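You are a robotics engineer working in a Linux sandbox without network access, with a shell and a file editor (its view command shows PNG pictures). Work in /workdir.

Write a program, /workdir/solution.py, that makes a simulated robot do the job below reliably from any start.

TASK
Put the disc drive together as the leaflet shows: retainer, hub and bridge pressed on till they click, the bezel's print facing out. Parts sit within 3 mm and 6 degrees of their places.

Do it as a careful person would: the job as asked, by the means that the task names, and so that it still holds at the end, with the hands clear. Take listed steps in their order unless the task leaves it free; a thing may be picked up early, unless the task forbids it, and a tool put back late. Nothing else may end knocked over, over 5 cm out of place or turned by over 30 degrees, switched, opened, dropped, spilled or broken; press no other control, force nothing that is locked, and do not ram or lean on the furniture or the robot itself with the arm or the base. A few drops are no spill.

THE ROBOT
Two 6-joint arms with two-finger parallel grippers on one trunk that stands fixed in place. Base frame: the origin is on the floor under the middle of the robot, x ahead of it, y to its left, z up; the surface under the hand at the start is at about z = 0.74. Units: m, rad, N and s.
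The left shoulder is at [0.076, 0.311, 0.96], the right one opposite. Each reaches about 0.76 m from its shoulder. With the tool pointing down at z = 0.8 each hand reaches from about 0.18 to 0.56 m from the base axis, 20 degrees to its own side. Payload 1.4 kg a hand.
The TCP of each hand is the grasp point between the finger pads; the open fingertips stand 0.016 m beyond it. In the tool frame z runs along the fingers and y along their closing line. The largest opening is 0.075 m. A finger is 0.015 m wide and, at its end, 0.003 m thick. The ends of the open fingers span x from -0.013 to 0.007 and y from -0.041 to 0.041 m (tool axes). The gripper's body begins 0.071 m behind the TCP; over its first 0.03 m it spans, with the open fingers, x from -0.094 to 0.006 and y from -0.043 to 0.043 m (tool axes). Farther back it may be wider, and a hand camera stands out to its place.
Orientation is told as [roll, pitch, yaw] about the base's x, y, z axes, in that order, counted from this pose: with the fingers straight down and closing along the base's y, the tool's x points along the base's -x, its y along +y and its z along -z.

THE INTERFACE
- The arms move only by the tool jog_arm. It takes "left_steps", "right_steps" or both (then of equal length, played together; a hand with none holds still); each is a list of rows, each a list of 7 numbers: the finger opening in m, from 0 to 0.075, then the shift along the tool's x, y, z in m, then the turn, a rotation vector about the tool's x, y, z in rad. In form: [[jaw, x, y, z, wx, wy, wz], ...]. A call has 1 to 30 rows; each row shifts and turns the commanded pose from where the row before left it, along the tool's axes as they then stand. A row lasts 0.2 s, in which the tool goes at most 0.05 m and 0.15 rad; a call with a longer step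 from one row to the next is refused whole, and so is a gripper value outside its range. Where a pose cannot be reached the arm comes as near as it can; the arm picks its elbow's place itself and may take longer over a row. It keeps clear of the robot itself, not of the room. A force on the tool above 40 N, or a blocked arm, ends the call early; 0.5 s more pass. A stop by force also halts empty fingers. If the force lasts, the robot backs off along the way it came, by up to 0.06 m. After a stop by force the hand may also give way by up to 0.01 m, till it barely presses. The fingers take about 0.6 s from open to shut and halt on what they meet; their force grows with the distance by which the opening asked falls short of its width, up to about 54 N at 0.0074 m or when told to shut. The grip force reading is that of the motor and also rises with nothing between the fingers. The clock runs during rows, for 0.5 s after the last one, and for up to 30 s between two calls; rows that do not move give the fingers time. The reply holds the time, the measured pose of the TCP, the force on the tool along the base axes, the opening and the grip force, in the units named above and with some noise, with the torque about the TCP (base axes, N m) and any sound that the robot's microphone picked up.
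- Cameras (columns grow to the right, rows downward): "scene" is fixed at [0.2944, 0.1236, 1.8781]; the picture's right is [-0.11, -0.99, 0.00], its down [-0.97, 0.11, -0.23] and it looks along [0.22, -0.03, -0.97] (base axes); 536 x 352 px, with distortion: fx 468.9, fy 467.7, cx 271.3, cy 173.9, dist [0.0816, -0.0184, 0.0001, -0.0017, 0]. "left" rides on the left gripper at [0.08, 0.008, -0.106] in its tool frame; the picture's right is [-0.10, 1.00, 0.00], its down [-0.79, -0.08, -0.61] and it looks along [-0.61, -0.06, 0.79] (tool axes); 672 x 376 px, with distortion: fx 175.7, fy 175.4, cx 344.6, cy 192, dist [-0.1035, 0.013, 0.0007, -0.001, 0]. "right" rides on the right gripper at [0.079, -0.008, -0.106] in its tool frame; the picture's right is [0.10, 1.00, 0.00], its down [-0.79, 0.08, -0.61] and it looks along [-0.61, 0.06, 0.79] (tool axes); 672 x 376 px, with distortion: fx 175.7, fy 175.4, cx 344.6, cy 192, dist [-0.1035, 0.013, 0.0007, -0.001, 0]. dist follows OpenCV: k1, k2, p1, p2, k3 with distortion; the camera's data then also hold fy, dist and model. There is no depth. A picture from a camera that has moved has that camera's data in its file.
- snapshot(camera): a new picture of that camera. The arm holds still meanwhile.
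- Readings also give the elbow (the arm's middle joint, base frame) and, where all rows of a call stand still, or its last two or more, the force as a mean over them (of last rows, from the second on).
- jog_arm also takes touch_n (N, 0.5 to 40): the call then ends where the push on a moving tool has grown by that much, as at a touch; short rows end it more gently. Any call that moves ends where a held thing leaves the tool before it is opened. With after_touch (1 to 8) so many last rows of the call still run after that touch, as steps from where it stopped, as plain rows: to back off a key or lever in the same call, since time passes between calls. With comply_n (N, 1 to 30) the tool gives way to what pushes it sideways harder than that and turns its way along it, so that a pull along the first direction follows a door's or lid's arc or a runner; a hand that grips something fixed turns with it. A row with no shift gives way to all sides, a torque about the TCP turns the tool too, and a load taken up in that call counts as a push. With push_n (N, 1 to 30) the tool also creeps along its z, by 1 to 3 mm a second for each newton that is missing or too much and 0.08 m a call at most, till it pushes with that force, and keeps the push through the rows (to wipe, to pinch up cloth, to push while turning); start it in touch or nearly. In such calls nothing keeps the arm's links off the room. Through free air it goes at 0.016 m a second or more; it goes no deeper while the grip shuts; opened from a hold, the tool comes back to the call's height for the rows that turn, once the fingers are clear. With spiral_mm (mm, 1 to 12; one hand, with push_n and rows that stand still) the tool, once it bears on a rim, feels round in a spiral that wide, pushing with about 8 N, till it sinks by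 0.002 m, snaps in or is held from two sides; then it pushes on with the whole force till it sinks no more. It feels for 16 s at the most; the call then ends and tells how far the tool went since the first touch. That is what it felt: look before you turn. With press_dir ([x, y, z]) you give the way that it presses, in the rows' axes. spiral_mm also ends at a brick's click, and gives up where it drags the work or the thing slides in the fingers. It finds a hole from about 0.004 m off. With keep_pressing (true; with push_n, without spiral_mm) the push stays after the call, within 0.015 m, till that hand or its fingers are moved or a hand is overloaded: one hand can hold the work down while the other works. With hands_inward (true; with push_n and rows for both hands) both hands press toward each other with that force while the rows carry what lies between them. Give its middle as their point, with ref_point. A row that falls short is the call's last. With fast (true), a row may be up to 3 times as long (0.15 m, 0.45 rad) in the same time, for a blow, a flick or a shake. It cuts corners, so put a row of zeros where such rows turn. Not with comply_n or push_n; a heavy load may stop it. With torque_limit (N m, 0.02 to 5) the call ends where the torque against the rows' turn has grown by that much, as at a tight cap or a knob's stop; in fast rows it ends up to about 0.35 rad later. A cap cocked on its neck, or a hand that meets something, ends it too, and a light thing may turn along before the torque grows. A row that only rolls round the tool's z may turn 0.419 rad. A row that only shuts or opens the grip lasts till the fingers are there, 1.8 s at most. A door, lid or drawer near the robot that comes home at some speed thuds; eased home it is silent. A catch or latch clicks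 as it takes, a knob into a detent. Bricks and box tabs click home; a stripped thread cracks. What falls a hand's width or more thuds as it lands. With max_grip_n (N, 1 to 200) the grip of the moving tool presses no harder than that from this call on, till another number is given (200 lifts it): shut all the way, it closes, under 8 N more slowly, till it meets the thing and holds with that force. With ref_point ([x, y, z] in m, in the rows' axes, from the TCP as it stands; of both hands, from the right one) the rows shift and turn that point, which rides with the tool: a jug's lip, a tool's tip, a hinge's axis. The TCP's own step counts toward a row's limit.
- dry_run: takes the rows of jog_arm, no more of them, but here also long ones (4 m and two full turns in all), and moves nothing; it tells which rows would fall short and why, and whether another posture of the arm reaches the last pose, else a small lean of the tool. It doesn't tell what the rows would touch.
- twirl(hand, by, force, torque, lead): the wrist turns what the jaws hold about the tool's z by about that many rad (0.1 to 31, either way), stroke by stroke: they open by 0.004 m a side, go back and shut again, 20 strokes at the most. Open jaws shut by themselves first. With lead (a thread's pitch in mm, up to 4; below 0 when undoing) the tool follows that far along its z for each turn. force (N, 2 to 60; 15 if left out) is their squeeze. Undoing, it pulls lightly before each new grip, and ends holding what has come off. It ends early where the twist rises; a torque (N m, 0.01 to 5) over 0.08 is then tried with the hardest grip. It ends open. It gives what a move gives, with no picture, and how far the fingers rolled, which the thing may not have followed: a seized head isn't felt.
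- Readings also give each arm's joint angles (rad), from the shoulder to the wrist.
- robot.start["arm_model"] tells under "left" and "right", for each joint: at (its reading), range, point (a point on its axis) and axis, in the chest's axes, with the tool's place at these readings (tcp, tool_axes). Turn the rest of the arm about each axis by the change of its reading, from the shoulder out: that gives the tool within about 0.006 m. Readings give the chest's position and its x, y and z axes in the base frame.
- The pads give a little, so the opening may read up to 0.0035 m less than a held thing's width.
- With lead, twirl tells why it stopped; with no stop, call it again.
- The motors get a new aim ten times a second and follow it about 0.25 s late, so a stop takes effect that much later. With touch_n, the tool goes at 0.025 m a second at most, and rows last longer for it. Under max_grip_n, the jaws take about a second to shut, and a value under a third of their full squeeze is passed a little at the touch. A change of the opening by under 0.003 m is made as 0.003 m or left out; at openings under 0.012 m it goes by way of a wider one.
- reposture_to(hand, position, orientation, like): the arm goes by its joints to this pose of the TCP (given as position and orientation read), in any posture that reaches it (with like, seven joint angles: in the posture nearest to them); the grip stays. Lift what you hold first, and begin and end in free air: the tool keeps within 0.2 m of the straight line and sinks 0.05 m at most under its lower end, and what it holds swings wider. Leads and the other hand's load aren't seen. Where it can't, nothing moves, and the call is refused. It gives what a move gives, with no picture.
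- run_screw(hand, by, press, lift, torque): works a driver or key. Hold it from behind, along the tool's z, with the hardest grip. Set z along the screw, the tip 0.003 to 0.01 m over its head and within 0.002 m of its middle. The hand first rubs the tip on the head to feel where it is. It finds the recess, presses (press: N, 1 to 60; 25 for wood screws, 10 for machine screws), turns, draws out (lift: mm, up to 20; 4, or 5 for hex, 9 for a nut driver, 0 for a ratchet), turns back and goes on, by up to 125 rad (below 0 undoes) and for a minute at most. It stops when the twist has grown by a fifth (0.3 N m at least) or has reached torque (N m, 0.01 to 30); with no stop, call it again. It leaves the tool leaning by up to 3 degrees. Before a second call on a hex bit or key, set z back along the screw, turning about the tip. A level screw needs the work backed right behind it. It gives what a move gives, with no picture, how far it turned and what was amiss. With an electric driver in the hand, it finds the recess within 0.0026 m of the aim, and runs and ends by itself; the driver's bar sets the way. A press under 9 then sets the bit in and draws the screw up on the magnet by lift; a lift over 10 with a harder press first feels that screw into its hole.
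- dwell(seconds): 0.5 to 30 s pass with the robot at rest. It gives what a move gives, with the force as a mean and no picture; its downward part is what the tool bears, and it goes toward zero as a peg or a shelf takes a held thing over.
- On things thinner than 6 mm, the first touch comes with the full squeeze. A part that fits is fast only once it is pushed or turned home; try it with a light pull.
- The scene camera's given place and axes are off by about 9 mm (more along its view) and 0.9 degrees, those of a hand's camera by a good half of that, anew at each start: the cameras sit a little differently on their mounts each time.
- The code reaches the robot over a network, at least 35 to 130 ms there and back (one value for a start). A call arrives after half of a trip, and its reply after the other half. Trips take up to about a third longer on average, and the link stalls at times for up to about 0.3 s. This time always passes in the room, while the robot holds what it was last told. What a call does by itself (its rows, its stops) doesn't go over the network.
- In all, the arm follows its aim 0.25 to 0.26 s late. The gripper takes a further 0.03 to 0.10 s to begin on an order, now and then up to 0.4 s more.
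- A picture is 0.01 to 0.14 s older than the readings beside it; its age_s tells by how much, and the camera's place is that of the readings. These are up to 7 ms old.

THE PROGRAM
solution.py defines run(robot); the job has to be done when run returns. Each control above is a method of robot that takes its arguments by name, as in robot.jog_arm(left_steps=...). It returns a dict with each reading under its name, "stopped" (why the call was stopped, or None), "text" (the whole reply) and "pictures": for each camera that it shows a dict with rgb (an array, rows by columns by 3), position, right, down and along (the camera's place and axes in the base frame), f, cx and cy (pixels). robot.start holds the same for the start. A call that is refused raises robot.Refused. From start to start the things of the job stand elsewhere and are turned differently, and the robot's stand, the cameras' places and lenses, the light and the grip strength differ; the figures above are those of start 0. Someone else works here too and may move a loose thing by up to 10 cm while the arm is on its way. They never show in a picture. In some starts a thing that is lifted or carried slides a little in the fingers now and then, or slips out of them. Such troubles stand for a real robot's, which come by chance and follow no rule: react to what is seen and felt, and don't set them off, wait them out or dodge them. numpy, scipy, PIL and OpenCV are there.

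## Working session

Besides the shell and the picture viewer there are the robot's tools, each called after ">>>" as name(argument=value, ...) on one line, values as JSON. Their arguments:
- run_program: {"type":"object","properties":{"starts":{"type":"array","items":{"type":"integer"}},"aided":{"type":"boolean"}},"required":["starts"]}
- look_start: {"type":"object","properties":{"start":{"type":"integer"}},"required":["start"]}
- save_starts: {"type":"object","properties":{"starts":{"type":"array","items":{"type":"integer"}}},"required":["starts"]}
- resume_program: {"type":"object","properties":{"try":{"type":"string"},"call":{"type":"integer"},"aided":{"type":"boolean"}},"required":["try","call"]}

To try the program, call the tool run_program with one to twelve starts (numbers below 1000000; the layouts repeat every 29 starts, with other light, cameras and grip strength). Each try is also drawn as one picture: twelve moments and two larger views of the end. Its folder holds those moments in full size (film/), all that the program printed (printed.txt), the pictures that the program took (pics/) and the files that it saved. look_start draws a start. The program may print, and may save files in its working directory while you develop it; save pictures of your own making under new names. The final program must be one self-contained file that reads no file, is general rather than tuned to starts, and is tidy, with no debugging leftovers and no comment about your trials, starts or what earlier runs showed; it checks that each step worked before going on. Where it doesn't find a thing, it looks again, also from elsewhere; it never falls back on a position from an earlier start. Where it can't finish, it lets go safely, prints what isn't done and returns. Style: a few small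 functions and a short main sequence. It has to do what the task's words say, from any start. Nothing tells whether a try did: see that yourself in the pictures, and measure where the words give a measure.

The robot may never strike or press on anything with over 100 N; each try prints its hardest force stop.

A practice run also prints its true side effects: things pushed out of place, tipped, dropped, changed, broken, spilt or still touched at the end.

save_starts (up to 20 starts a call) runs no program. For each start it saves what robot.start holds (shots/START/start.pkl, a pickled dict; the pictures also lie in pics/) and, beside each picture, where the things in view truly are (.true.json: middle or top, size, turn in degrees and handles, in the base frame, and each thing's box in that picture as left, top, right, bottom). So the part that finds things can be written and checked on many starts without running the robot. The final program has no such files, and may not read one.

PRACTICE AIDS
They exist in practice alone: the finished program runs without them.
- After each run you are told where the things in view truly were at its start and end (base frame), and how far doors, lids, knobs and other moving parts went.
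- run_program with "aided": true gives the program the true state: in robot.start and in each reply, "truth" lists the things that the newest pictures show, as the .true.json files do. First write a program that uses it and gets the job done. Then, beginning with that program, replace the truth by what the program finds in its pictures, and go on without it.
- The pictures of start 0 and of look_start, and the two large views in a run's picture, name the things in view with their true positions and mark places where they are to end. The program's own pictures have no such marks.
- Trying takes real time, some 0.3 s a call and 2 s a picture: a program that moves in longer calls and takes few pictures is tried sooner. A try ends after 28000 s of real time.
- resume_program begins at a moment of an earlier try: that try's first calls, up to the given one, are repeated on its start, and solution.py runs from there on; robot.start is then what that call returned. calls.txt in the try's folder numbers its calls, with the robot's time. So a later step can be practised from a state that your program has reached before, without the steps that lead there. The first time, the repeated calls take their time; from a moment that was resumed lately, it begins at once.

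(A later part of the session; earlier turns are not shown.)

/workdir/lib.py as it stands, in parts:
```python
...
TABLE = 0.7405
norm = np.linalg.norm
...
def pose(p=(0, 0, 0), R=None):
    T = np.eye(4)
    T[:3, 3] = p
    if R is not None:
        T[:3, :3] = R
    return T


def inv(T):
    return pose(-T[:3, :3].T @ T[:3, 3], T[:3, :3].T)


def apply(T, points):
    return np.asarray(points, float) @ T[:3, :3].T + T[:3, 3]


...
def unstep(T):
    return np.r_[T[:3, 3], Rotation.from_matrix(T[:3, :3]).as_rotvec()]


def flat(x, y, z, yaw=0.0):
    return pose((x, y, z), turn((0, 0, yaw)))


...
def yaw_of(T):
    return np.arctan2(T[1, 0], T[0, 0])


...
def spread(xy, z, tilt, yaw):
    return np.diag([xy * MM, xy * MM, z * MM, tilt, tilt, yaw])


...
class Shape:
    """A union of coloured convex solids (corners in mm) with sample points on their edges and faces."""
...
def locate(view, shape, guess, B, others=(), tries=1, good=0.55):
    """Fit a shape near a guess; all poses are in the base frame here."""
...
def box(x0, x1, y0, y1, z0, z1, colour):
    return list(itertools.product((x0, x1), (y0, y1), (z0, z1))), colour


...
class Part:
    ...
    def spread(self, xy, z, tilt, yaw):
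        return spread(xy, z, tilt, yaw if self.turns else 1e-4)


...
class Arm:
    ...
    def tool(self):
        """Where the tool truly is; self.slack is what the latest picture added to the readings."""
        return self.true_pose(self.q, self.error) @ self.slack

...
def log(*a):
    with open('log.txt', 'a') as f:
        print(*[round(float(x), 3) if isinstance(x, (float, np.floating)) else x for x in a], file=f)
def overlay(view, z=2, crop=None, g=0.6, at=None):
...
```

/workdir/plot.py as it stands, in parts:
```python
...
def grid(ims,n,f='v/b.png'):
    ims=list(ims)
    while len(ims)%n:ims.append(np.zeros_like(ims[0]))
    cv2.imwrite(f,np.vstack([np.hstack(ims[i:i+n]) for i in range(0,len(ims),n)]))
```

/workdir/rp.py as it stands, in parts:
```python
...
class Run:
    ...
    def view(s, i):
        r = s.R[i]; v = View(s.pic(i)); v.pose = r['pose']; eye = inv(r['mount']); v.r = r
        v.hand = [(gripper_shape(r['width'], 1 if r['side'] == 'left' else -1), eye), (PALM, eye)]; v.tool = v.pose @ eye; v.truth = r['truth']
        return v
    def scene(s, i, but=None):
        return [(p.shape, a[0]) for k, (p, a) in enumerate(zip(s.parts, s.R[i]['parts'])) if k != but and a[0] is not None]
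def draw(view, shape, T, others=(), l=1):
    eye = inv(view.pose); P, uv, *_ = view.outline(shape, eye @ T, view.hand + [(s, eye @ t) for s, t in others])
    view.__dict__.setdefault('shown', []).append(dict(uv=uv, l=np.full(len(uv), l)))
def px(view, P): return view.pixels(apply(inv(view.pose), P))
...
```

>>> run_program(starts=[87,88,91,93,96,112], aided=true)

```text
start 87: the program ran to its end; ended at 399 s after 334 calls; force stops 0; side effects: none; picture: runs/016_start87/film.png
truly, at the start (base frame, m): drive frame middle [0.634, -0.019, 0.768], turned -89.0 degrees; orange damper middle [0.448, -0.024, 0.747], turned -49.0 degrees; orange damper middle [0.47, 0.12, 0.747], turned 56.0 degrees; blue damper middle [0.501, 0.201, 0.747], turned -97.0 degrees; blue damper middle [0.553, 0.112, 0.747], turned -164.0 degrees; white gear middle [0.628, -0.211, 0.748], turned 176.0 degrees; yellow gear middle [0.493, -0.214, 0.748], turned -45.0 degrees; grey gear middle [0.476, -0.113, 0.748], turned 113.0 degrees; laser deck middle [0.681, 0.14, 0.752], turned -8.0 degrees; white disc clamp middle [0.616, -0.147, 0.75], turned -52.0 degrees; front bezel middle [0.702, -0.255, 0.755], turned 64.0 degrees; black spindle hub middle [0.379, 0.16, 0.746], turned -156.0 degrees; clamp bridge middle [0.323, -0.228, 0.744], turned 52.0 degrees; white caddy middle [0.41, 0.395, 0.756], turned -90.0 degrees; red lens brush middle [0.565, 0.555, 0.79], turned 90.0 degrees; teal spray bottle middle [0.565, 0.635, 0.797], turned -90.0 degrees
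truly, at the end (base frame, m): drive frame middle [0.341, 0.001, 0.767], turned -89.0 degrees; orange damper middle [0.396, -0.269, 0.745], turned 11.0 degrees; orange damper middle [0.47, 0.12, 0.747], turned 56.0 degrees; blue damper middle [0.501, 0.201, 0.747], turned -97.0 degrees; blue damper middle [0.553, 0.112, 0.747], turned -164.0 degrees; white gear middle [0.628, -0.211, 0.748], turned 176.0 degrees; yellow gear middle [0.493, -0.214, 0.748], turned -45.0 degrees; grey gear middle [0.276, 0.144, 0.747], turned 166.0 degrees; laser deck middle [0.681, 0.14, 0.752], turned -8.0 degrees; white disc clamp middle [0.616, -0.147, 0.75], turned -52.0 degrees; front bezel middle [0.245, 0.001, 0.758], turned -89.0 degrees; red gear retainer middle [0.417, -0.157, 0.745], turned -68.0 degrees; black spindle hub middle [0.379, 0.16, 0.746], turned -156.0 degrees; clamp bridge middle [0.323, -0.228, 0.744], turned 52.0 degrees; white caddy middle [0.41, 0.395, 0.756], turned -90.0 degrees; red lens brush middle [0.565, 0.555, 0.79], turned 90.0 degrees
bezel: the grey gear is not where it was
True

start 88: the program ran to its end; ended at 291 s after 282 calls; force stops 0; side effects: none; picture: runs/016_start88/film.png
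truly, at the start (base frame, m): drive frame middle [0.563, 0.026, 0.768], turned -97.0 degrees; orange damper middle [0.392, 0.06, 0.745], turned 9.0 degrees; orange damper middle [0.442, 0.19, 0.747], turned -86.0 degrees; blue damper middle [0.352, 0.179, 0.745], turned 125.0 degrees; blue damper middle [0.421, 0.289, 0.747], turned -28.0 degrees; white gear middle [0.512, -0.114, 0.748], turned 126.0 degrees; yellow gear middle [0.477, -0.248, 0.748], turned -24.0 degrees; grey gear middle [0.723, -0.251, 0.748], turned 99.0 degrees; laser deck middle [0.574, 0.269, 0.752], turned -174.0 degrees; white disc clamp middle [0.41, -0.059, 0.75], turned -67.0 degrees; front bezel middle [0.659, -0.196, 0.755], turned -95.0 degrees; red gear retainer middle [0.449, -0.15, 0.747], turned 38.0 degrees; black spindle hub middle [0.384, 0.226, 0.746], turned 126.0 degrees; clamp bridge middle [0.601, -0.161, 0.745], turned -90.0 degrees; small red valve middle [0.454, -0.331, 0.784], turned -82.0 degrees; blue can capacitor middle [0.518, -0.395, 0.79], turned -72.0 degrees
truly, at the end (base frame, m): drive frame middle [0.338, 0.003, 0.768], turned -89.0 degrees; orange damper middle [0.299, 0.273, 0.745], turned 34.0 degrees; orange damper middle [0.442, 0.19, 0.747], turned -86.0 degrees; blue damper middle [0.352, 0.179, 0.745], turned 125.0 degrees; blue damper middle [0.421, 0.289, 0.747], turned -28.0 degrees; white gear middle [0.512, -0.114, 0.748], turned 126.0 degrees; yellow gear middle [0.477, -0.248, 0.748], turned -24.0 degrees; grey gear middle [0.723, -0.251, 0.748], turned 99.0 degrees; laser deck middle [0.574, 0.269, 0.752], turned -174.0 degrees; white disc clamp middle [0.287, -0.175, 0.748], turned -91.0 degrees; front bezel middle [0.241, 0.002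, 0.758], turned -89.0 degrees; red gear retainer middle [0.449, -0.15, 0.747], turned 38.0 degrees; black spindle hub middle [0.384, 0.226, 0.746], turned 126.0 degrees; clamp bridge middle [0.601, -0.161, 0.745], turned -90.0 degrees; white caddy middle [0.36, 0.495, 0.756], turned -90.0 degrees; red lens brush middle [0.515, 0.655, 0.79], turned 90.0 degrees
True

start 91: the program ran to its end; ended at 346 s after 324 calls; force stops 0; side effects: none; picture: runs/016_start91/film.png
truly, at the start (base frame, m): drive frame middle [0.549, 0.13, 0.768], turned -90.0 degrees; orange damper middle [0.62, 0.417, 0.747], turned 39.0 degrees; orange damper middle [0.379, 0.077, 0.745], turned -31.0 degrees; blue damper middle [0.394, 0.402, 0.746], turned 1.0 degrees; blue damper middle [0.687, 0.242, 0.747], turned 154.0 degrees; white gear middle [0.478, -0.11, 0.748], turned -178.0 degrees; yellow gear middle [0.452, -0.043, 0.748], turned 67.0 degrees; grey gear middle [0.362, 0.25, 0.747], turned 7.0 degrees; laser deck middle [0.589, 0.294, 0.752], turned -69.0 degrees; white disc clamp middle [0.343, 0.134, 0.748], turned 167.0 degrees; front bezel middle [0.656, -0.167, 0.755], turned 171.0 degrees; red gear retainer middle [0.433, 0.282, 0.747], turned 138.0 degrees; black spindle hub middle [0.559, 0.402, 0.748], turned 171.0 degrees; clamp bridge middle [0.634, -0.052, 0.745], turned -111.0 degrees; small red valve middle [0.454, -0.231, 0.784], turned -82.0 degrees; blue can capacitor middle [0.518, -0.295, 0.79], turned -72.0 degrees
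truly, at the end (base frame, m): drive frame middle [0.337, 0.001, 0.768], turned -92.0 degrees; orange damper middle [0.62, 0.417, 0.747], turned 39.0 degrees; orange damper middle [0.285, 0.321, 0.745], turned 12.0 degrees; blue damper middle [0.394, 0.402, 0.746], turned 1.0 degrees; blue damper middle [0.687, 0.242, 0.747], turned 154.0 degrees; white gear middle [0.261, 0.128, 0.747], turned -56.0 degrees; yellow gear middle [0.453, 0.348, 0.748], turned 130.0 degrees; grey gear middle [0.362, 0.25, 0.747], turned 7.0 degrees; laser deck middle [0.589, 0.294, 0.752], turned -69.0 degrees; white disc clamp middle [0.343, 0.134, 0.748], turned 167.0 degrees; front bezel middle [0.24, 0.005, 0.758], turned -92.0 degrees; red gear retainer middle [0.433, 0.282, 0.747], turned 138.0 degrees; black spindle hub middle [0.559, 0.402, 0.748], turned 171.0 degrees; clamp bridge middle [0.634, -0.052, 0.745], turned -111.0 degrees; small red valve middle [0.454, -0.231, 0.784], turned -82.0 degrees; blue can capacitor middle [0.518, -0.295, 0.79], turned -72.0 degrees
True

start 93: the program ran to its end; ended at 379 s after 272 calls; force stops 0; side effects: none; picture: runs/016_start93/film.png
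truly, at the start (base frame, m): drive frame middle [0.553, 0.097, 0.768], turned -90.0 degrees; orange damper middle [0.376, 0.129, 0.745], turned 127.0 degrees; blue damper middle [0.381, 0.231, 0.745], turned -175.0 degrees; white gear middle [0.41, 0.006, 0.747], turned -96.0 degrees; yellow gear middle [0.389, -0.195, 0.747], turned 5.0 degrees; grey gear middle [0.525, 0.228, 0.748], turned -90.0 degrees; laser deck middle [0.681, 0.307, 0.752], turned 26.0 degrees; white disc clamp middle [0.341, -0.128, 0.748], turned 174.0 degrees; front bezel middle [0.719, -0.089, 0.755], turned -79.0 degrees; black spindle hub middle [0.486, -0.039, 0.748], turned 28.0 degrees; clamp bridge middle [0.6, -0.109, 0.745], turned -25.0 degrees; white caddy middle [0.41, 0.545, 0.756], turned -90.0 degrees; red lens brush middle [0.565, 0.705, 0.79], turned 90.0 degrees; small red valve middle [0.504, -0.281, 0.784], turned -82.0 degrees; blue can capacitor middle [0.568, -0.345, 0.79], turned -72.0 degrees; teal spray bottle middle [0.565, 0.785, 0.797], turned -90.0 degrees
truly, at the end (base frame, m): drive frame middle [0.341, 0.002, 0.767], turned -90.0 degrees; orange damper middle [0.592, 0.206, 0.747], turned -148.0 degrees; blue damper middle [0.381, 0.231, 0.745], turned -175.0 degrees; blue damper middle [0.465, 0.302, 0.747], turned 80.0 degrees; white gear middle [0.295, 0.292, 0.747], turned 8.0 degrees; yellow gear middle [0.389, -0.195, 0.747], turned 5.0 degrees; grey gear middle [0.525, 0.228, 0.748], turned -90.0 degrees; laser deck middle [0.681, 0.307, 0.752], turned 26.0 degrees; white disc clamp middle [0.341, -0.128, 0.748], turned 174.0 degrees; front bezel middle [0.738, -0.085, 0.746], turned -79.0 degrees; black spindle hub middle [0.289, 0.129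, 0.746], turned 56.0 degrees; clamp bridge middle [0.6, -0.109, 0.745], turned -25.0 degrees; leaflet middle [0.865, 0.085, 0.873], turned -90.0 degrees; small red valve middle [0.504, -0.281, 0.784], turned -82.0 degrees; blue can capacitor middle [0.568, -0.345, 0.79], turned -72.0 degrees; big brown valve middle [0.696, -0.281, 0.803], turned -78.0 degrees
bezel: the bezel is not where it was
bezel: the bezel is not where it was
bezel: out of reach
False

start 96: the program ran to its end; ended at 397 s after 309 calls; force stops 0; side effects: none; picture: runs/016_start96/film.png
truly, at the start (base frame, m): drive frame middle [0.567, 0.033, 0.768], turned -81.0 degrees; orange damper middle [0.509, 0.188, 0.747], turned 51.0 degrees; orange damper middle [0.339, 0.111, 0.745], turned 167.0 degrees; blue damper middle [0.436, 0.257, 0.747], turned 25.0 degrees; blue damper middle [0.384, 0.128, 0.745], turned -162.0 degrees; white gear middle [0.343, 0.041, 0.747], turned 147.0 degrees; yellow gear middle [0.485, -0.226, 0.748], turned -175.0 degrees; grey gear middle [0.505, -0.139, 0.748], turned -80.0 degrees; laser deck middle [0.629, 0.356, 0.752], turned 18.0 degrees; white disc clamp middle [0.367, -0.221, 0.748], turned 110.0 degrees; front bezel middle [0.338, -0.09, 0.754], turned 120.0 degrees; red gear retainer middle [0.418, 0.123, 0.747], turned -136.0 degrees; black spindle hub middle [0.491, 0.276, 0.748], turned 69.0 degrees; clamp bridge middle [0.615, -0.16, 0.745], turned -122.0 degrees; small red valve middle [0.454, -0.331, 0.784], turned -82.0 degrees; small red valve middle [0.518, -0.331, 0.784], turned -102.0 degrees
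truly, at the end (base frame, m): drive frame middle [0.34, 0.003, 0.775], turned -91.0 degrees; orange damper middle [0.509, 0.188, 0.747], turned 51.0 degrees; orange damper middle [0.339, 0.111, 0.745], turned 167.0 degrees; blue damper middle [0.436, 0.257, 0.747], turned 25.0 degrees; blue damper middle [0.384, 0.128, 0.745], turned -162.0 degrees; white gear middle [0.311, 0.241, 0.747], turned 178.0 degrees; yellow gear middle [0.485, -0.226, 0.748], turned -175.0 degrees; grey gear middle [0.505, -0.139, 0.748], turned -80.0 degrees; laser deck middle [0.629, 0.356, 0.752], turned 18.0 degrees; white disc clamp middle [0.367, -0.221, 0.748], turned 110.0 degrees; front bezel middle [0.35, -0.082, 0.745], turned 119.0 degrees; red gear retainer middle [0.418, 0.123, 0.747], turned -136.0 degrees; black spindle hub middle [0.491, 0.276, 0.748], turned 69.0 degrees; clamp bridge middle [0.615, -0.16, 0.745], turned -122.0 degrees; leaflet middle [0.808, 0.063, 0.873], turned -90.0 degrees; small red valve middle [0.454, -0.331, 0.784], turned -82.0 degrees
bezel: the bezel is not where it was
bezel: the bezel is not where it was
bezel: the bezel is not where it was
False

start 112: the program ran to its end; ended at 417 s after 374 calls; force stops 0; side effects: none; picture: runs/016_start112/film.png
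truly, at the start (base frame, m): drive frame middle [0.613, -0.003, 0.768], turned -89.0 degrees; orange damper middle [0.454, 0.119, 0.747], turned 80.0 degrees; orange damper middle [0.732, 0.281, 0.747], turned 153.0 degrees; blue damper middle [0.44, 0.158, 0.745], turned -171.0 degrees; blue damper middle [0.368, 0.147, 0.745], turned 72.0 degrees; white gear middle [0.513, -0.285, 0.748], turned 67.0 degrees; yellow gear middle [0.395, -0.173, 0.747], turned -143.0 degrees; grey gear middle [0.342, -0.286, 0.747], turned -105.0 degrees; laser deck middle [0.602, 0.2, 0.752], turned 176.0 degrees; white disc clamp middle [0.525, -0.156, 0.75], turned -20.0 degrees; front bezel middle [0.734, -0.205, 0.755], turned -89.0 degrees; red gear retainer middle [0.477, -0.026, 0.747], turned -27.0 degrees; black spindle hub middle [0.431, 0.011, 0.746], turned -31.0 degrees; clamp bridge middle [0.648, -0.177, 0.745], turned -87.0 degrees; small red valve middle [0.504, -0.381, 0.784], turned -82.0 degrees; small red valve middle [0.568, -0.381, 0.784], turned -102.0 degrees
truly, at the end (base frame, m): drive frame middle [0.341, 0.004, 0.767], turned -90.0 degrees; orange damper middle [0.732, 0.281, 0.747], turned 153.0 degrees; blue damper middle [0.368, 0.147, 0.745], turned 72.0 degrees; white gear middle [0.513, -0.285, 0.748], turned 67.0 degrees; yellow gear middle [0.395, -0.173, 0.747], turned -143.0 degrees; grey gear middle [0.342, -0.286, 0.747], turned -105.0 degrees; laser deck middle [0.602, 0.2, 0.752], turned 176.0 degrees; white disc clamp middle [0.525, -0.156, 0.75], turned -20.0 degrees; front bezel middle [0.295, -0.179, 0.754], turned -124.0 degrees; red gear retainer middle [0.477, -0.026, 0.747], turned -27.0 degrees; black spindle hub middle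 [0.295, 0.214, 0.746], turned 68.0 degrees; clamp bridge middle [0.648, -0.177, 0.745], turned -87.0 degrees; white caddy middle [0.41, 0.445, 0.756], turned -90.0 degrees; small red valve middle [0.504, -0.381, 0.784], turned -82.0 degrees; small red valve middle [0.568, -0.381, 0.784], turned -102.0 degrees; blue can capacitor middle [0.568, -0.445, 0.79], turned -72.0 degrees
bezel: the fingers land on the bezel
bezel: the bezel is not where it was
bezel: the bezel is not where it was
False
```

```bash
cd /workdir; cat > lg.sh <<'EOF'
#!/bin/bash
# lg.sh run_start pattern_from [n] : log from the first match on, without nudges
awk -v p="$2" '$0~p{f=1} f' runs/$1/log.txt | grep -v "nudge" | sed -E 's/^ +look ([0-9]+) call ([0-9]+) t [0-9.]+ (.)[a-z]+ q False.*/L\1c\2/; s/^ +look ([0-9]+) call ([0-9]+) t [0-9.]+ (.)[a-z]+ (q [0-9.]+ odd [0-9]+).*/L\1c\2 \4/; s/ +/ /g; s/([0-9]\.[0-9])[0-9]([] ])/\1\2/g' | awk '/^L[0-9]/{printf "%s",$0;next}1' | head -${3:-40} | cut -c1-${4:-170}
EOF
chmod +x lg.sh; ./lg.sh 016_start93 "SHIFT bezel" 14; echo; ./lg.sh 016_start96 "SHIFT bezel" 22; echo; ./lg.sh 016_start112 "SHIFT bezel" 90
```

```text
SHIFT bezel right (0, 0, 0) tilt 0.819 lean -0.8 cost 3.241 0.969 elbow 0.9 [ 0.7 -0.0]
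L40c179 spot bezel 0.647 [ 0.9 4.3 -3.0 14.6 22.6 1.4] z 0.0 tilt 0
L41c182 spot bezel 0.499 [-2.6 -0.5 -0.9 54.8 4.6 -0.4] z 0.027 tilt 0
 line_up 0 height 7.701 off [ 0.7 1.2 1.0 12. -2.4 -3.6]
L42c185 spot bezel 0.433 [-0.7 0.0 -4.1 31.1 21.7 13.4] z 0.566 tilt 0
 line_up 0 height 24.6 off [ 5.7 4.4 6.8 15.1 -34.0 14.0]
L43c188 spot bezel 0.208 [ -0.8 -1.0 -3.9 -18.5 24.2 9.6] z -4.695 tilt 90
TROUBLE the bezel is not where it was ['persist', 'mount', 'shift', 'take', 'reach_for', 'line_up', 'sight']
STEP bezel 1
L44c199L45c202L46c205L47c208L48c211L49c216L50c219L51c222L52c225L53c228FRAME [np.float64(0.38), np.float64(0.38), np.float64(0.35), np.float64(0.42), np.float64(0.68), np.
SURVEY [0.62, 0.0, 0.65, 0.0, 0.68, 0.63, 0.72, 0.0, 0.0, 0.6] fra 0.0 0.341,0.003,-90; blu 0.3 0.466,0.304,0; blu 0.3 0.380,0.232,-0; ora 0.3 0.376,0.130,0; ora 0.3 0.59
SHIFT bezel right (0, 0, 0) tilt 0.983 lean -0.8 cost 3.955 1.276 elbow 0.708 [ 0.7 -0.0]
L54c231 spot bezel 0.195 [ -6.8 -10.0 0.4 -16.7 -12.5 -129.8] z 0.0 tilt 90
TROUBLE the bezel is not where it was ['persist', 'mount', 'shift', 'take', 'reach_for', 'sight']

SHIFT bezel right (0, 0, 0) tilt 0.0 lean 0.0 cost 0.207 0.827 elbow 1.912 [ 0.3 -0.0]
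L19c78 spot bezel 0.705 [ 3.7 0.9 -8.2 -3.0 -37.6 -2.6] z 0.0 tilt 0
L20c81 spot bezel 0.578 [ 3.7 0.5 -8.5 -4.7 -60.9 1.3] z 0.0 tilt 0
 line_up 0 height 2.902 off [ 2.1 0.8 0.0 2.2 -8.9 1.8]
L21c84 spot bezel 0.615 [ 3.9 -0.1 -8.3 -7.4 -68.3 -6.4] z -0.1 tilt 0
 line_up 0 height 6.553 off [ 5.1 3.6 -0.2 13.8 -21.8 -4.2]
L22c87 spot bezel 0.399 [ 3.1 2.4 -7.4 52.8 -81.4 -4.0] z -1.325 tilt 0
 line_up 1 height 5.0 off [ -1.0 -4.4 0.7 -19.9 0.4 -5.8]
L23c90 spot bezel 0.417 [ 2.4 -0.4 -7.4 20.2 -92.8 3.2] z 1.086 tilt 0
 line_up 2 height 4.511 off [ 1.0 -1.5 -0.5 6.6 9.7 6.3]
L24c93 spot bezel 0.365 [ 1.9 -0.2 -7.5 -6.1 -96.5 3.8] z 1.7 tilt 0
 line_up 3 height 5.638 off [ 3.6 1.9 0.0 5.7 -14.2 6.7 ]
L25c96 spot bezel 0.278 [ 0.0 2.3 -10.5 55.3 -36.1 3.6] z 0.231 tilt 0
 line_up 4 height -0.468 off [ -0.4 -12.2 -0.0 -17.0 30.9 -0.7]
L26c99 spot bezel 0.186 [ 0.5 1.4 2.5 28.4 -13.1 -21.8 ] z 7.118 tilt 90
TROUBLE the bezel is not where it was ['persist', 'mount', 'shift', 'take', 'reach_for', 'line_up', 'sight']
STEP bezel 1
L27c110L28c113L29c116L30c119L31c122L32c127L33c130L34c133L35c136L36c139FRAME [np.float64(0.37), np.float64(0.42), np.float64(0.42), np.float64(0.33), np.float64(0.63), np.
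SURVEY [0.5, 0.53, 0.59, 0.57, 0.58, 0.59, 0.62, 0.0, 0.7, 0.6] fra 0.0 0.570,0.029,-81; blu 0.3 0.438,0.253,0; blu 0.2 0.386,0.122,-0; ora 0.3 0.340,0.106,-0; ora 0.3 0.
SHIFT frame left (-68.3, 6, 27) tilt 0.4 lean 0.0 cost 1.057 0.156 elbow 1.195 [0.5 0.0]
L37c144 spot frame 0.541 [-2.1 1.5 -1.2 2.7 -3.4 2.5 ] z 0.213 tilt 0
L38c147 spot frame 0.5 [ 0.4 0.9 -0.8 1.6 -1.5 -2.1] z 0.282 tilt 0

SHIFT bezel right (0, 0, 0) tilt 0.819 lean -0.8 cost 3.1 1.102 elbow 0.985 [ 0.7 -0.2]
L36c143 spot bezel 0.622 [ 1.3 2.9 -3.5 9.1 17.9 7.3] z 0.0 tilt 0
L37c146 spot bezel 0.481 [-3.2 -0.6 -2.0 42.5 9.4 3.4] z -0.053 tilt 0
 line_up 0 height 6.531 off [ 1.2 2.2 1.1 6.9 -6.1 9.5]
L38c149 spot bezel 0.387 [-1.9 0.7 -4.6 3.0 27.2 18.5] z 0.232 tilt 0
 line_up 0 height 21.359 off [ 5.4 3.4 5.6 0.7 -30.3 22.8]
L39c152 spot bezel 0.404 [ 0.5 1.1 -0.3 -1.5 27.5 3.1] z -3.838 tilt 0
 line_up 1 height 7.978 off [ 2.2 1.4 2.3 -0.0 -12.6 9.7]
L40c155 spot bezel 0.414 [-0.1 1. 0.8 -6.3 30.4 1.6] z -4.1 tilt 0
 line_up 2 height 10.084 off [ 1.9 1.5 2.0 5.1 -10.5 5.9]
L41c158 spot bezel 0.466 [ 0.4 1.9 1.2 28.2 23.4 -6.4] z -3.657 tilt 0
 line_up 3 height 18.3 off [ 3.9 0.4 8.9 3.3 0.1 -5.0]
L42c161 spot bezel 0.481 [-0.9 0.4 -0.0 24.5 19.8 -1.1] z -2.714 tilt 1
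 line_up 4 height 13.864 off [ 2.2 -0.0 2.4 1.2 -12.6 -2.5 ]
L43c164 spot bezel 0.474 [-0.0 2.4 -0.8 21.6 21.2 15.8] z -2.658 tilt 1
 line_up 5 height 16.912 off [ 2.0 -0.6 6.3 -25.9 5.0 15.0]
L44c167 spot bezel 0.458 [-1.0 3.0 -0.6 39.2 19.2 4.8] z -1.862 tilt 0
 line_up 6 height 8.338 off [ 1.8 -0.3 2. -8.4 -11.2 4.7]
 sink 14.338 short 8.329 [ 0. 9. 3. -7. 0. 0.]
 touched 1.326 z 0.082 r 0.678 [1.4 2.1 2.3]
L45c170 spot bezel 0.4 [ -2.8 2.2 -5.0 -11.1 20.9 12.4] z 0.0 tilt 0
 around [ 2.5 0.4 -1.2]
L46c171 spot bezel 0.4 [ -3.5 2.9 -4.2 -10.2 20.8 0.2] z -0.671 tilt 0
 line_up 0 height -3.202 off [-1.4 -3.0 -3.2 22. 18.2 18.6]
L47c174 spot bezel 0.486 [ -3.3 3. -1.6 37.7 17.5 -10.6] z -0.809 tilt 0
 line_up 1 height -2.004 off [-0.9 -2.4 -2.3 23.0 13.3 8.3]
L48c177 spot bezel 0.4 [-1.5 2.5 -2.8 32.0 19.5 -2.1] z 0.227 tilt 0
 line_up 2 height -0.731 off [-0.4 -1.6 -1.7 23.7 10.1 8.5]
L49c180 spot bezel 0.4 [-2.2 2.3 -1.9 36.5 18.9 -1.2] z -0.023 tilt 0
 line_up 3 height 0.122 off [-0.2 -1.6 -1.4 23.9 9.0 7.7]
L50c183 spot bezel 0.468 [-2.2 1.9 -2.1 40.0 18.6 0.3] z 0.372 tilt 0
 line_up 4 height -0.086 off [ 0.1 -1.5 -1.0 24.4 6.8 8.5 ]
L51c186 spot bezel 0.455 [-2.3 1.8 -2.4 38.4 18.8 1.4] z 0.566 tilt 0
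 line_up 5 height 0.212 off [ 0.8 -1.4 -0.3 25.1 3.1 10.3]
L52c189 spot bezel 0.453 [-2.3 1.5 -3.0 21.4 24.8 -0.3] z 0.607 tilt 0
 line_up 6 height 13.695 off [ 0.7 -1.4 -0.4 24.5 3.7 10.7]
L53c192 spot bezel 0.461 [-3.5 2.8 -3.7 12.1 22.1 10.3] z 0.528 tilt 0
 line_up 7 height 13.511 off [ -0.2 0.2 -0.3 -12.2 0.3 13.0]
L54c195 spot bezel 0.444 [-3.5 2.8 -5.2 0.5 18.8 -0.0] z 0.726 tilt 0
 line_up 8 height 8.9 off [-1.1 -0.6 -1.3 -6.3 6.1 1.3]
 sink 14.9 short 4.3 [ 2. 17. -2. 0. 2. 0.]
 sink 8.0 short 7.0 [-2. 2. 0. -2. 0. 0.]
 touched -0.485 z -0.286 r 0.6 [0.5 0.8 0.8]
L55c200 spot bezel 0.445 [-3.4 2.9 -5.1 -7.8 20.4 6.5] z -0.2 tilt 0
 around [ 0.4 0.4 -1.0]
 gripped 9.2 10 at [ 4.6 0. 27.8]
L56c205 leaning [ -0.4 0.5 0.7 -9.9 -62.8 -2.8] 9.2
 PUT 0.403 [ 0.3 -0.1]
L57c210 hold 0.576 [-0.0 -0.3 0.1 -1.3 0.3 6.0] hole [0. 0.] err [-4.2 1.5 5.9] true-seat [182. 52. 84.] tilt 3
 sink 11.548 short 10.356 [ 0. 17. -19. 19. 0. 0.]
PART bezel 0.215 right 0.0
L58c221 spot bezel 0.671 [ -3.8 -1.5 -6.1 -22.6 36.7 -1.7] z 0.0 tilt 0
L59c224 spot bezel 0.555 [-2.7 1.1 -7.9 1.0 48.1 -2.2] z 0.0 tilt 0
 line_up 0 height -0.273 off [ 4.9 1.7 -0.7 4.8 -21.0 -3.3]
L60c227 spot bezel 0.541 [ -2.1 0.2 -10.1 2.3 22.3 -1.5 ] z -0.678 tilt 0
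 line_up 1 height 7.531 off [ -4.4 -4.2 0.8 -17.6 16.9 3.2]
L61c230 spot bezel 0.389 [ -2.9 0.0 -10.0 3. 25.8 -5.0] z 1.736 tilt 0
 line_up 2 height 7.482 off [-0.2 -0.7 -0.2 11.5 9.2 -6.7]
L62c233 spot bezel 0.506 [-5.1 -1.1 -7.7 8.4 80.0 4.3] z 1.405 tilt 0
 line_up 0 height 1.8 off [ 7.4 2.8 -1.2 9.7 -30.1 2.8]
L63c236 spot bezel 0.3 [ -1.7 -1.7 -12.8 -41.3 34.2 -3.8] z 1.919 tilt 0
 line_up 1 height 0.817 off [-10.2 -9.4 -3.5 -14.8 30.3 -1.6]
L64c239 spot bezel 0.264 [ -0.1 -0.9 -1.0 -20.9 7.6 7.0] z 8.955 tilt 0
 line_up 2 height 9.553 off [ 1.1 -0.3 -0.0 -1.6 -3.9 7.0]
 sink 15.553 short -2.967 [ 0. 77. 0. 1. 0. 0.]
 sink 8.0 short 7.717 [ -2. 9. -11. 12. 0. 0.]
 touched -9.402 z -0.803 r 0.243 [0.6 1.2 2.5]
TROUBLE the fingers land on the bezel ['persist', 'mount', 'take', 'reach_for', 'touch']
STEP bezel 1
L65c254L66c257L67c260L68c263L69c266L70c271L71c274L72c277L73c280L74c283FRAME [np.float64(0.36), np.float64(0.39), np.float64(0.34), np.float64(0.41), np.float64(0.63), np.
SURVEY [0.54, 0.74, 0.59, 0.0, 0.61, 0.62, 0.73, 0.0, 0.0, 0.6] fra 0.0 0.343,0.003,-90; blu 0.2 0.369,0.145,0; blu 0.2 0.441,0.156,0; ora 0.2 0.455,0.118,0; ora 0.2 0.73
PART bezel 0.389 right 0.0
L75c286 spot bezel 0.692 [-1.6 -1.4 -6.0 1.5 33.8 -3.7] z 0.0 tilt 0
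L76c289 spot bezel 0.502 [-2.8 -0.6 -7.3 5.0 54.1 -1.4] z -0.036 tilt 0
 line_up 0 height 0.6 off [ 4.7 1.9 -0.8 6.6 -19.4 -0.3]
L77c292 spot bezel 0.522 [-2.4 -0.4 -8.0 6.2 30.1 1.5] z -0.489 tilt 0
 line_up 1 height 5.285 off [-0.2 -1.7 0.2 -8.4 0.1 1.1 ]
L78c295 spot bezel 0.632 [-5.3 -0.8 -6.8 6.4 80.1 -0.2] z 0.379 tilt 0
 line_up 0 height 1.315 off [ 5.3 3.2 -1.0 13.1 -20.5 1.3 ]
L79c298 spot bezel 0.456 [ -3.0 -1.7 -12.6 -32.2 9.9 -1.2] z 1.9 tilt 0
 line_up 1 height 4.9 off [ -0.7 -2.7 0.4 -13.3 1.0 -0.2 ]
L80c301 spot bezel 0.263 [ -0.0 -1.0 -14.1 -33. 44.3 3.3] z 6.142 tilt 0
 line_up 2 height -9.1 off [-14.7 -14.2 -7.2 -10.8 40.1 0.4]
L81c304 spot bezel 0.244 [ 0.5 -1.1 0.6 -33.6 -4.6 2.0] z 13.225 tilt 0
 line_up 3 height -1.789 off [-16.5 -14.6 -8.4 -14.2 44.2 3.0]
L82c307 spot bezel 0.157 [-0.1 1.4 -0.6 -5.8 -0.7 -5.4] z 14.023 tilt 0
TROUBLE the bezel is not where it was ['persist', 'mount', 'take', 'reach_for', 'line_up', 'sight']
STEP bezel 2
L83c318L84c321L85c324L86c327L87c330L88c335L89c338L90c341L91c344L92c347FRAME [np.float64(0.35), np.float64(0.35), np.float64(0.55), np.float64(0.44), np.float64(0.61), np.
SURVEY [0.6, 0.54, 0.62, 0.0, 0.63, 0.0, 0.74, 0.61, 0.0, 0.6] fra 0.0 0.343,0.003,-90; blu 0.2 0.442,0.156,-0; blu 0.2 0.370,0.146,-0; ora 0.3 0.457,0.118,0; ora 0.2 0.7
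```

```bash
cd /workdir && cat > show.py <<'EOF'
"""show.py run part looks... : the fit (green/red) in some looks"""
from rp import *
import sys
ims=[]
for arg in sys.argv[1:]:
    run,k,looks=arg.split(':');r=Run(run);k=int(k);p=r.parts[k]
    for i in map(int,looks.split(',')):
        v=r.view(i);T=v.r['parts'][k][0]
        if v.r['parts'][k][2] is not None:T=v.tool@v.r['parts'][k][2]
        if os.environ.get('NOFIT'):draw(v,p.shape,T,r.scene(i,k))
        else:
            F,q,_=locate(v,p.shape,T,p.spread(3,2,.02,.03),r.scene(i,k),tries=3);print(i,round(q,2),unstep(inv(T)@F)*1e3)
        z=float(os.environ.get('Z',2));ims.append(overlay(v,z,(500,500)))
grid(ims,min(len(ims),3))
EOF
python3 show.py 016_start96:13:19,21,23 016_start93:13:40,41,42
```

```text
19 0.67 [  3.62   0.89  -7.98  -3.88 -33.37  -2.58]
21 0.65 [  4.03  -0.18  -8.32  -7.16 -69.11  -6.68]
23 0.51 [  5.44  -0.48  -8.51  17.05 -76.57   3.01]
40 0.64 [ 1.02  4.28 -2.96 14.55 20.71  0.79]
41 0.5 [-2.48 -0.66 -0.89 54.39  6.46  0.66]
42 0.44 [-0.71  0.05 -4.09 33.08 22.   13.83]
```

View /workdir/v/b.png

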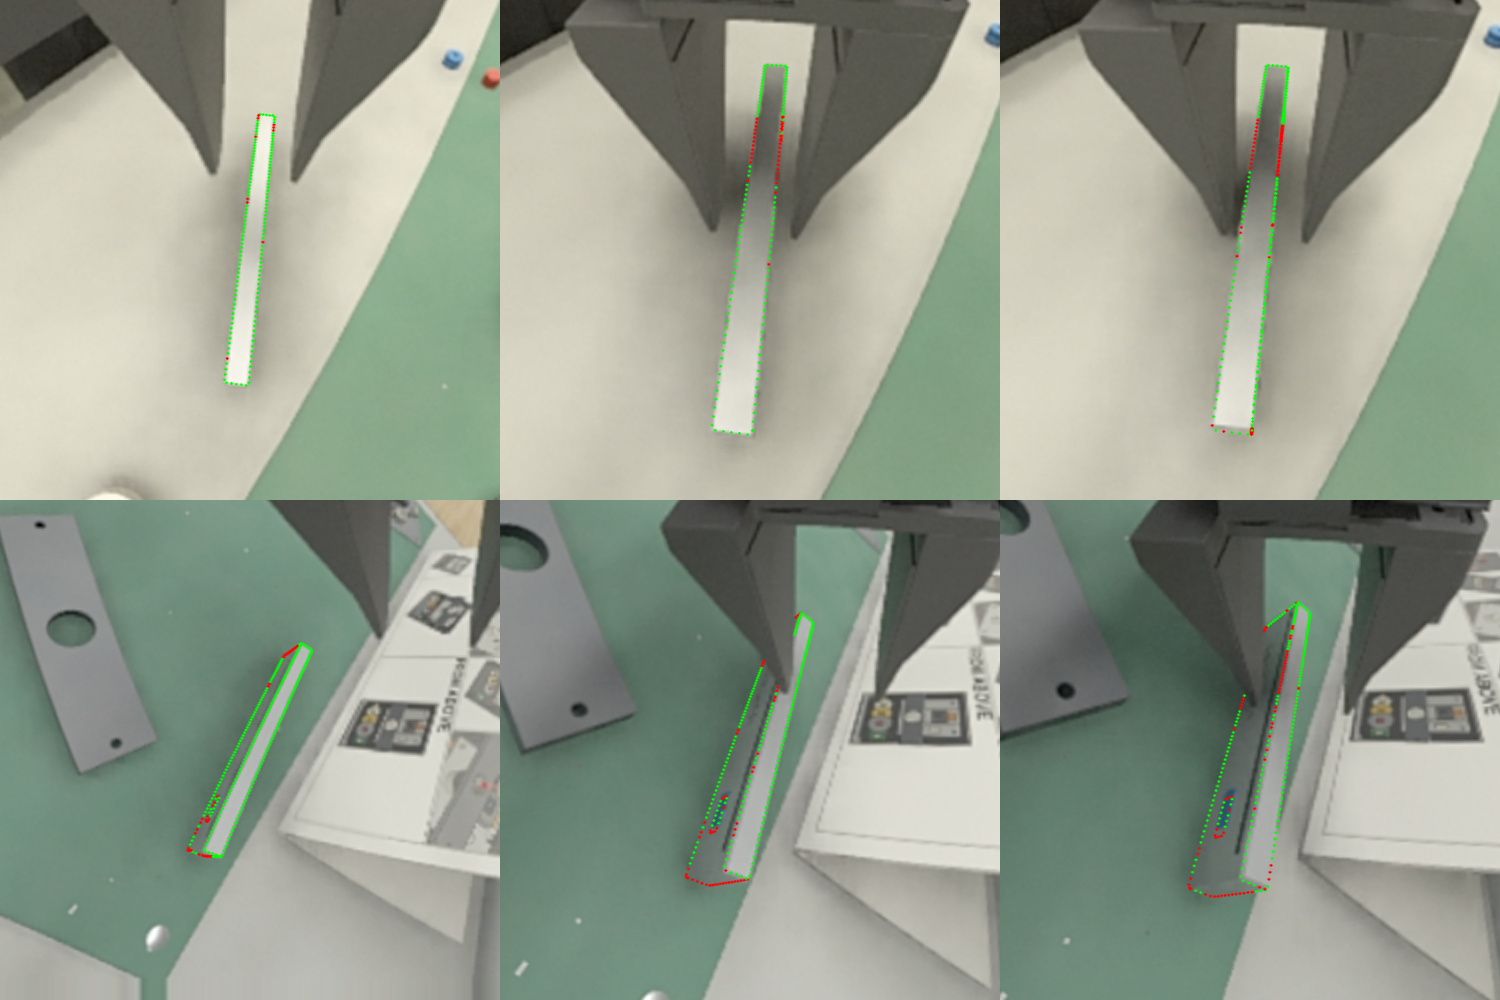

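```bash
cd /workdir && cat > t.py <<'EOF'
from rp import *
ims=[]
for run,i,x in (('016_start96',25,60),('016_start96',25,-60),('016_start93',42,60),('016_start112',55,-60),('016_start112',56,-60),('016_start93',43,50)):
    r=Run(run);v=r.view(i);T=v.r['parts'][13][0]
    if v.r['parts'][13][2] is not None:T=v.tool@v.r['parts'][13][2]
    ends=sorted((apply(T,(k*.055,0,.02)) for k in (-1,1)),key=lambda p:norm(p-v.pose[:3,3]))
    ims.append(overlay(v,6,(500,500),g=1,at=px(v,ends[len(ims)==1])))
grid(ims,3)
EOF
python3 t.py
```

```text
(no output)
```

View /workdir/v/b.png

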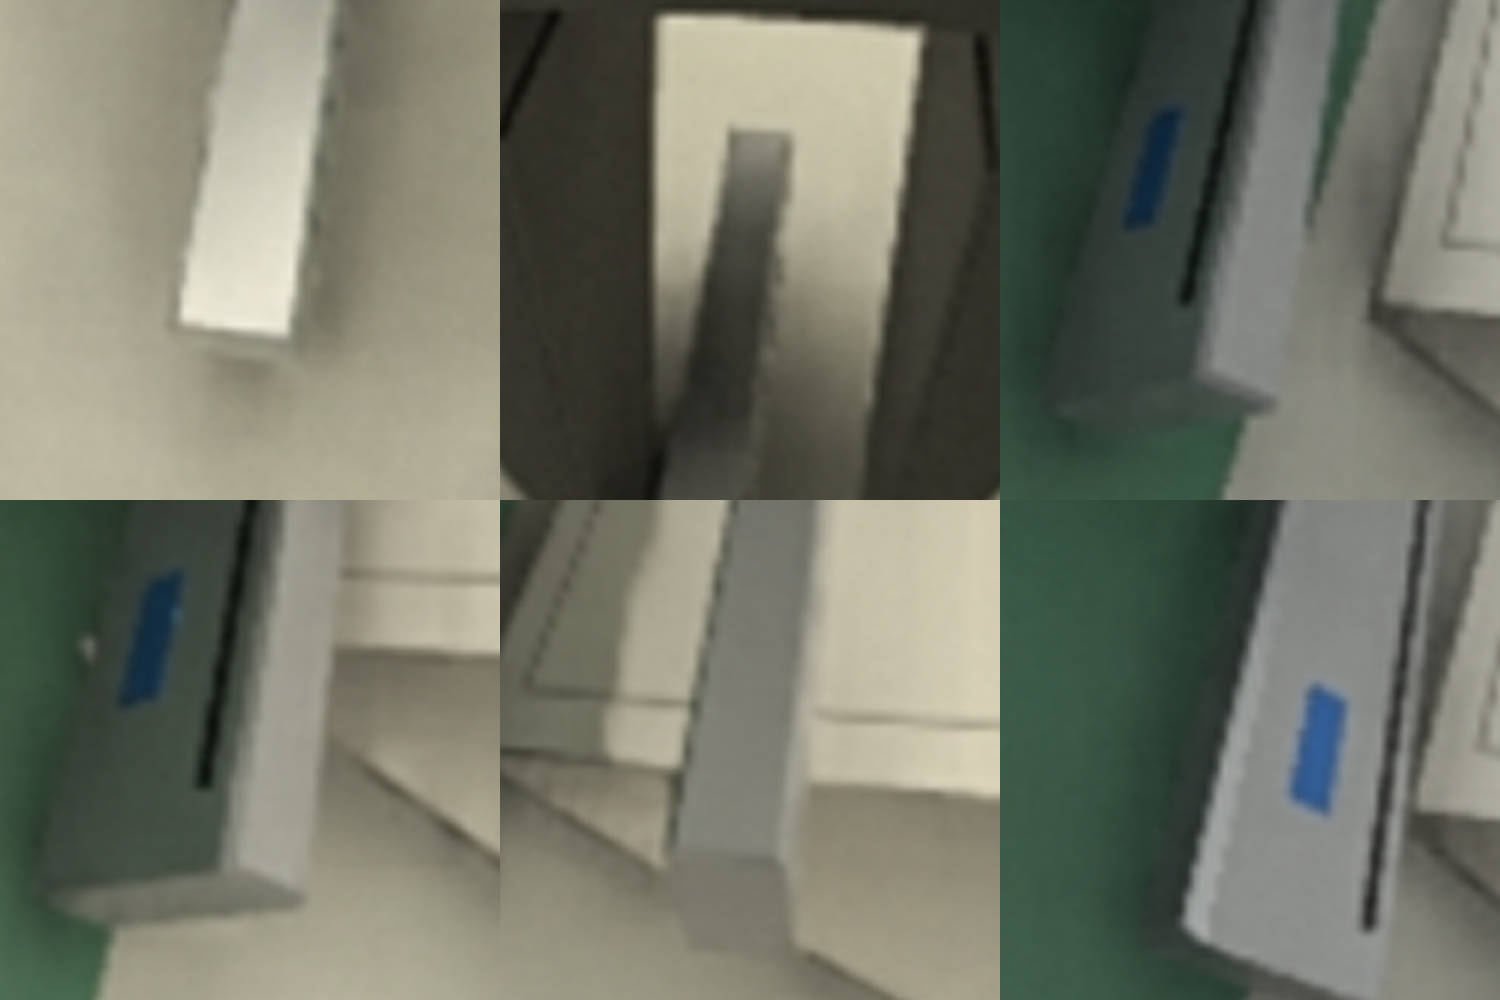

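```bash
cd /workdir && cat > t.py <<'EOF'
from rp import *
V=[]
for run,I in (('016_start96',(19,20,21,23)),('016_start93',(40,41,42)),('016_start112',(36,37,45,55,58,59,62))):
    r=Run(run);V+=[(r.view(i),r.scene(i,13),r.R[I[0]]['parts'][13][0] if i==I[0] else None,r.R[i]['parts'][13][0]) for i in I]
for a,h in ((5,.01),(4.5,2),(4,1),(4,2),(4,3),(3.5,2),(3.5,3)):
    S=Shape(([(x,k*y,z) for x in (-70,70) for k in (-1,1) for y,z in ((a,0),(5,h),(5,28-h),(a,28))],(160,163,163)),box(41, 55, -5.1, -4, 8.5, 13.5, (80, 150, 230)))
    o=[]
    for v,sc,_,T in V:
        T=flat(*T[:2,3],TABLE,yaw_of(T));F,q,_=locate(v,S,T,spread(3,2,.02,.03),sc,tries=3);o.append([q*100,*(unstep(inv(T)@F)*1e3)[[2,4]]])
    o=np.array(o);print(a,h,o.mean(0),o.std(0),o[:,1].round().astype(int),o[:,2].round().astype(int))
EOF
python3 t.py
```

```text
5 0.01 [54.9  -5.54 -0.81] [ 9.02  2.71 42.7 ] [-8 -8 -9 -8 -3 -1 -4 -3 -2 -4 -4 -6 -9 -8] [-33 -62 -69 -78  21   4  22  18  10  19  21  33   3  81]
4.5 2 [53.85 -3.27 -8.35] [ 9.65  2.88 19.82] [-8 -6 -6 -5  1  2 -2  0  0 -3 -3 -6 -6 -4] [-26 -36 -32 -39 -11 -19   9  -7  -4  -1  -2  30   5  18]
4 1 [48.92 -1.94 -8.07] [9.91 2.09 9.74] [-5 -4 -5 -3  0  2 -1  0  1 -1 -2 -4 -3 -2] [ -1 -10 -19 -23 -11 -17  -4  -7 -11  -7  -5  21  -9  -9]
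4 2 [47.32 -0.16 -9.54] [ 7.3   2.79 13.54] [-4 -1 -5  1  3  1  0  3  6 -1 -1 -2 -2 -1] [  2  -4 -14   7 -29 -15 -17 -35   8 -14 -13  16 -12 -15]
4 3 [45.76 -0.09 -9.48] [ 7.17  2.22 17.94] [-4 -3  0  0  3  1  0  4  3 -1 -1 -1 -1 -1] [  4  -4  23  17 -26 -14 -18 -42 -31 -14 -14  14 -12 -17]
3.5 2 [ 42.47   0.02 -11.85] [ 7.37  1.84 13.6 ] [-3  2 -5  0  0  1  2  0  0  1  1  1 -1 -1] [ 25  -9 -15   5  -8 -12 -27 -15  -8 -20 -19 -35 -10 -18]
3.5 3 [ 41.03   0.74 -10.77] [ 5.63  2.34 15.56] [-2  6 -5  1  1  1  3  0  1  2  3  0  0 -1] [ 31  -5 -16   8 -12 -13 -39 -15  -8 -21  -4 -25 -12 -18]
```

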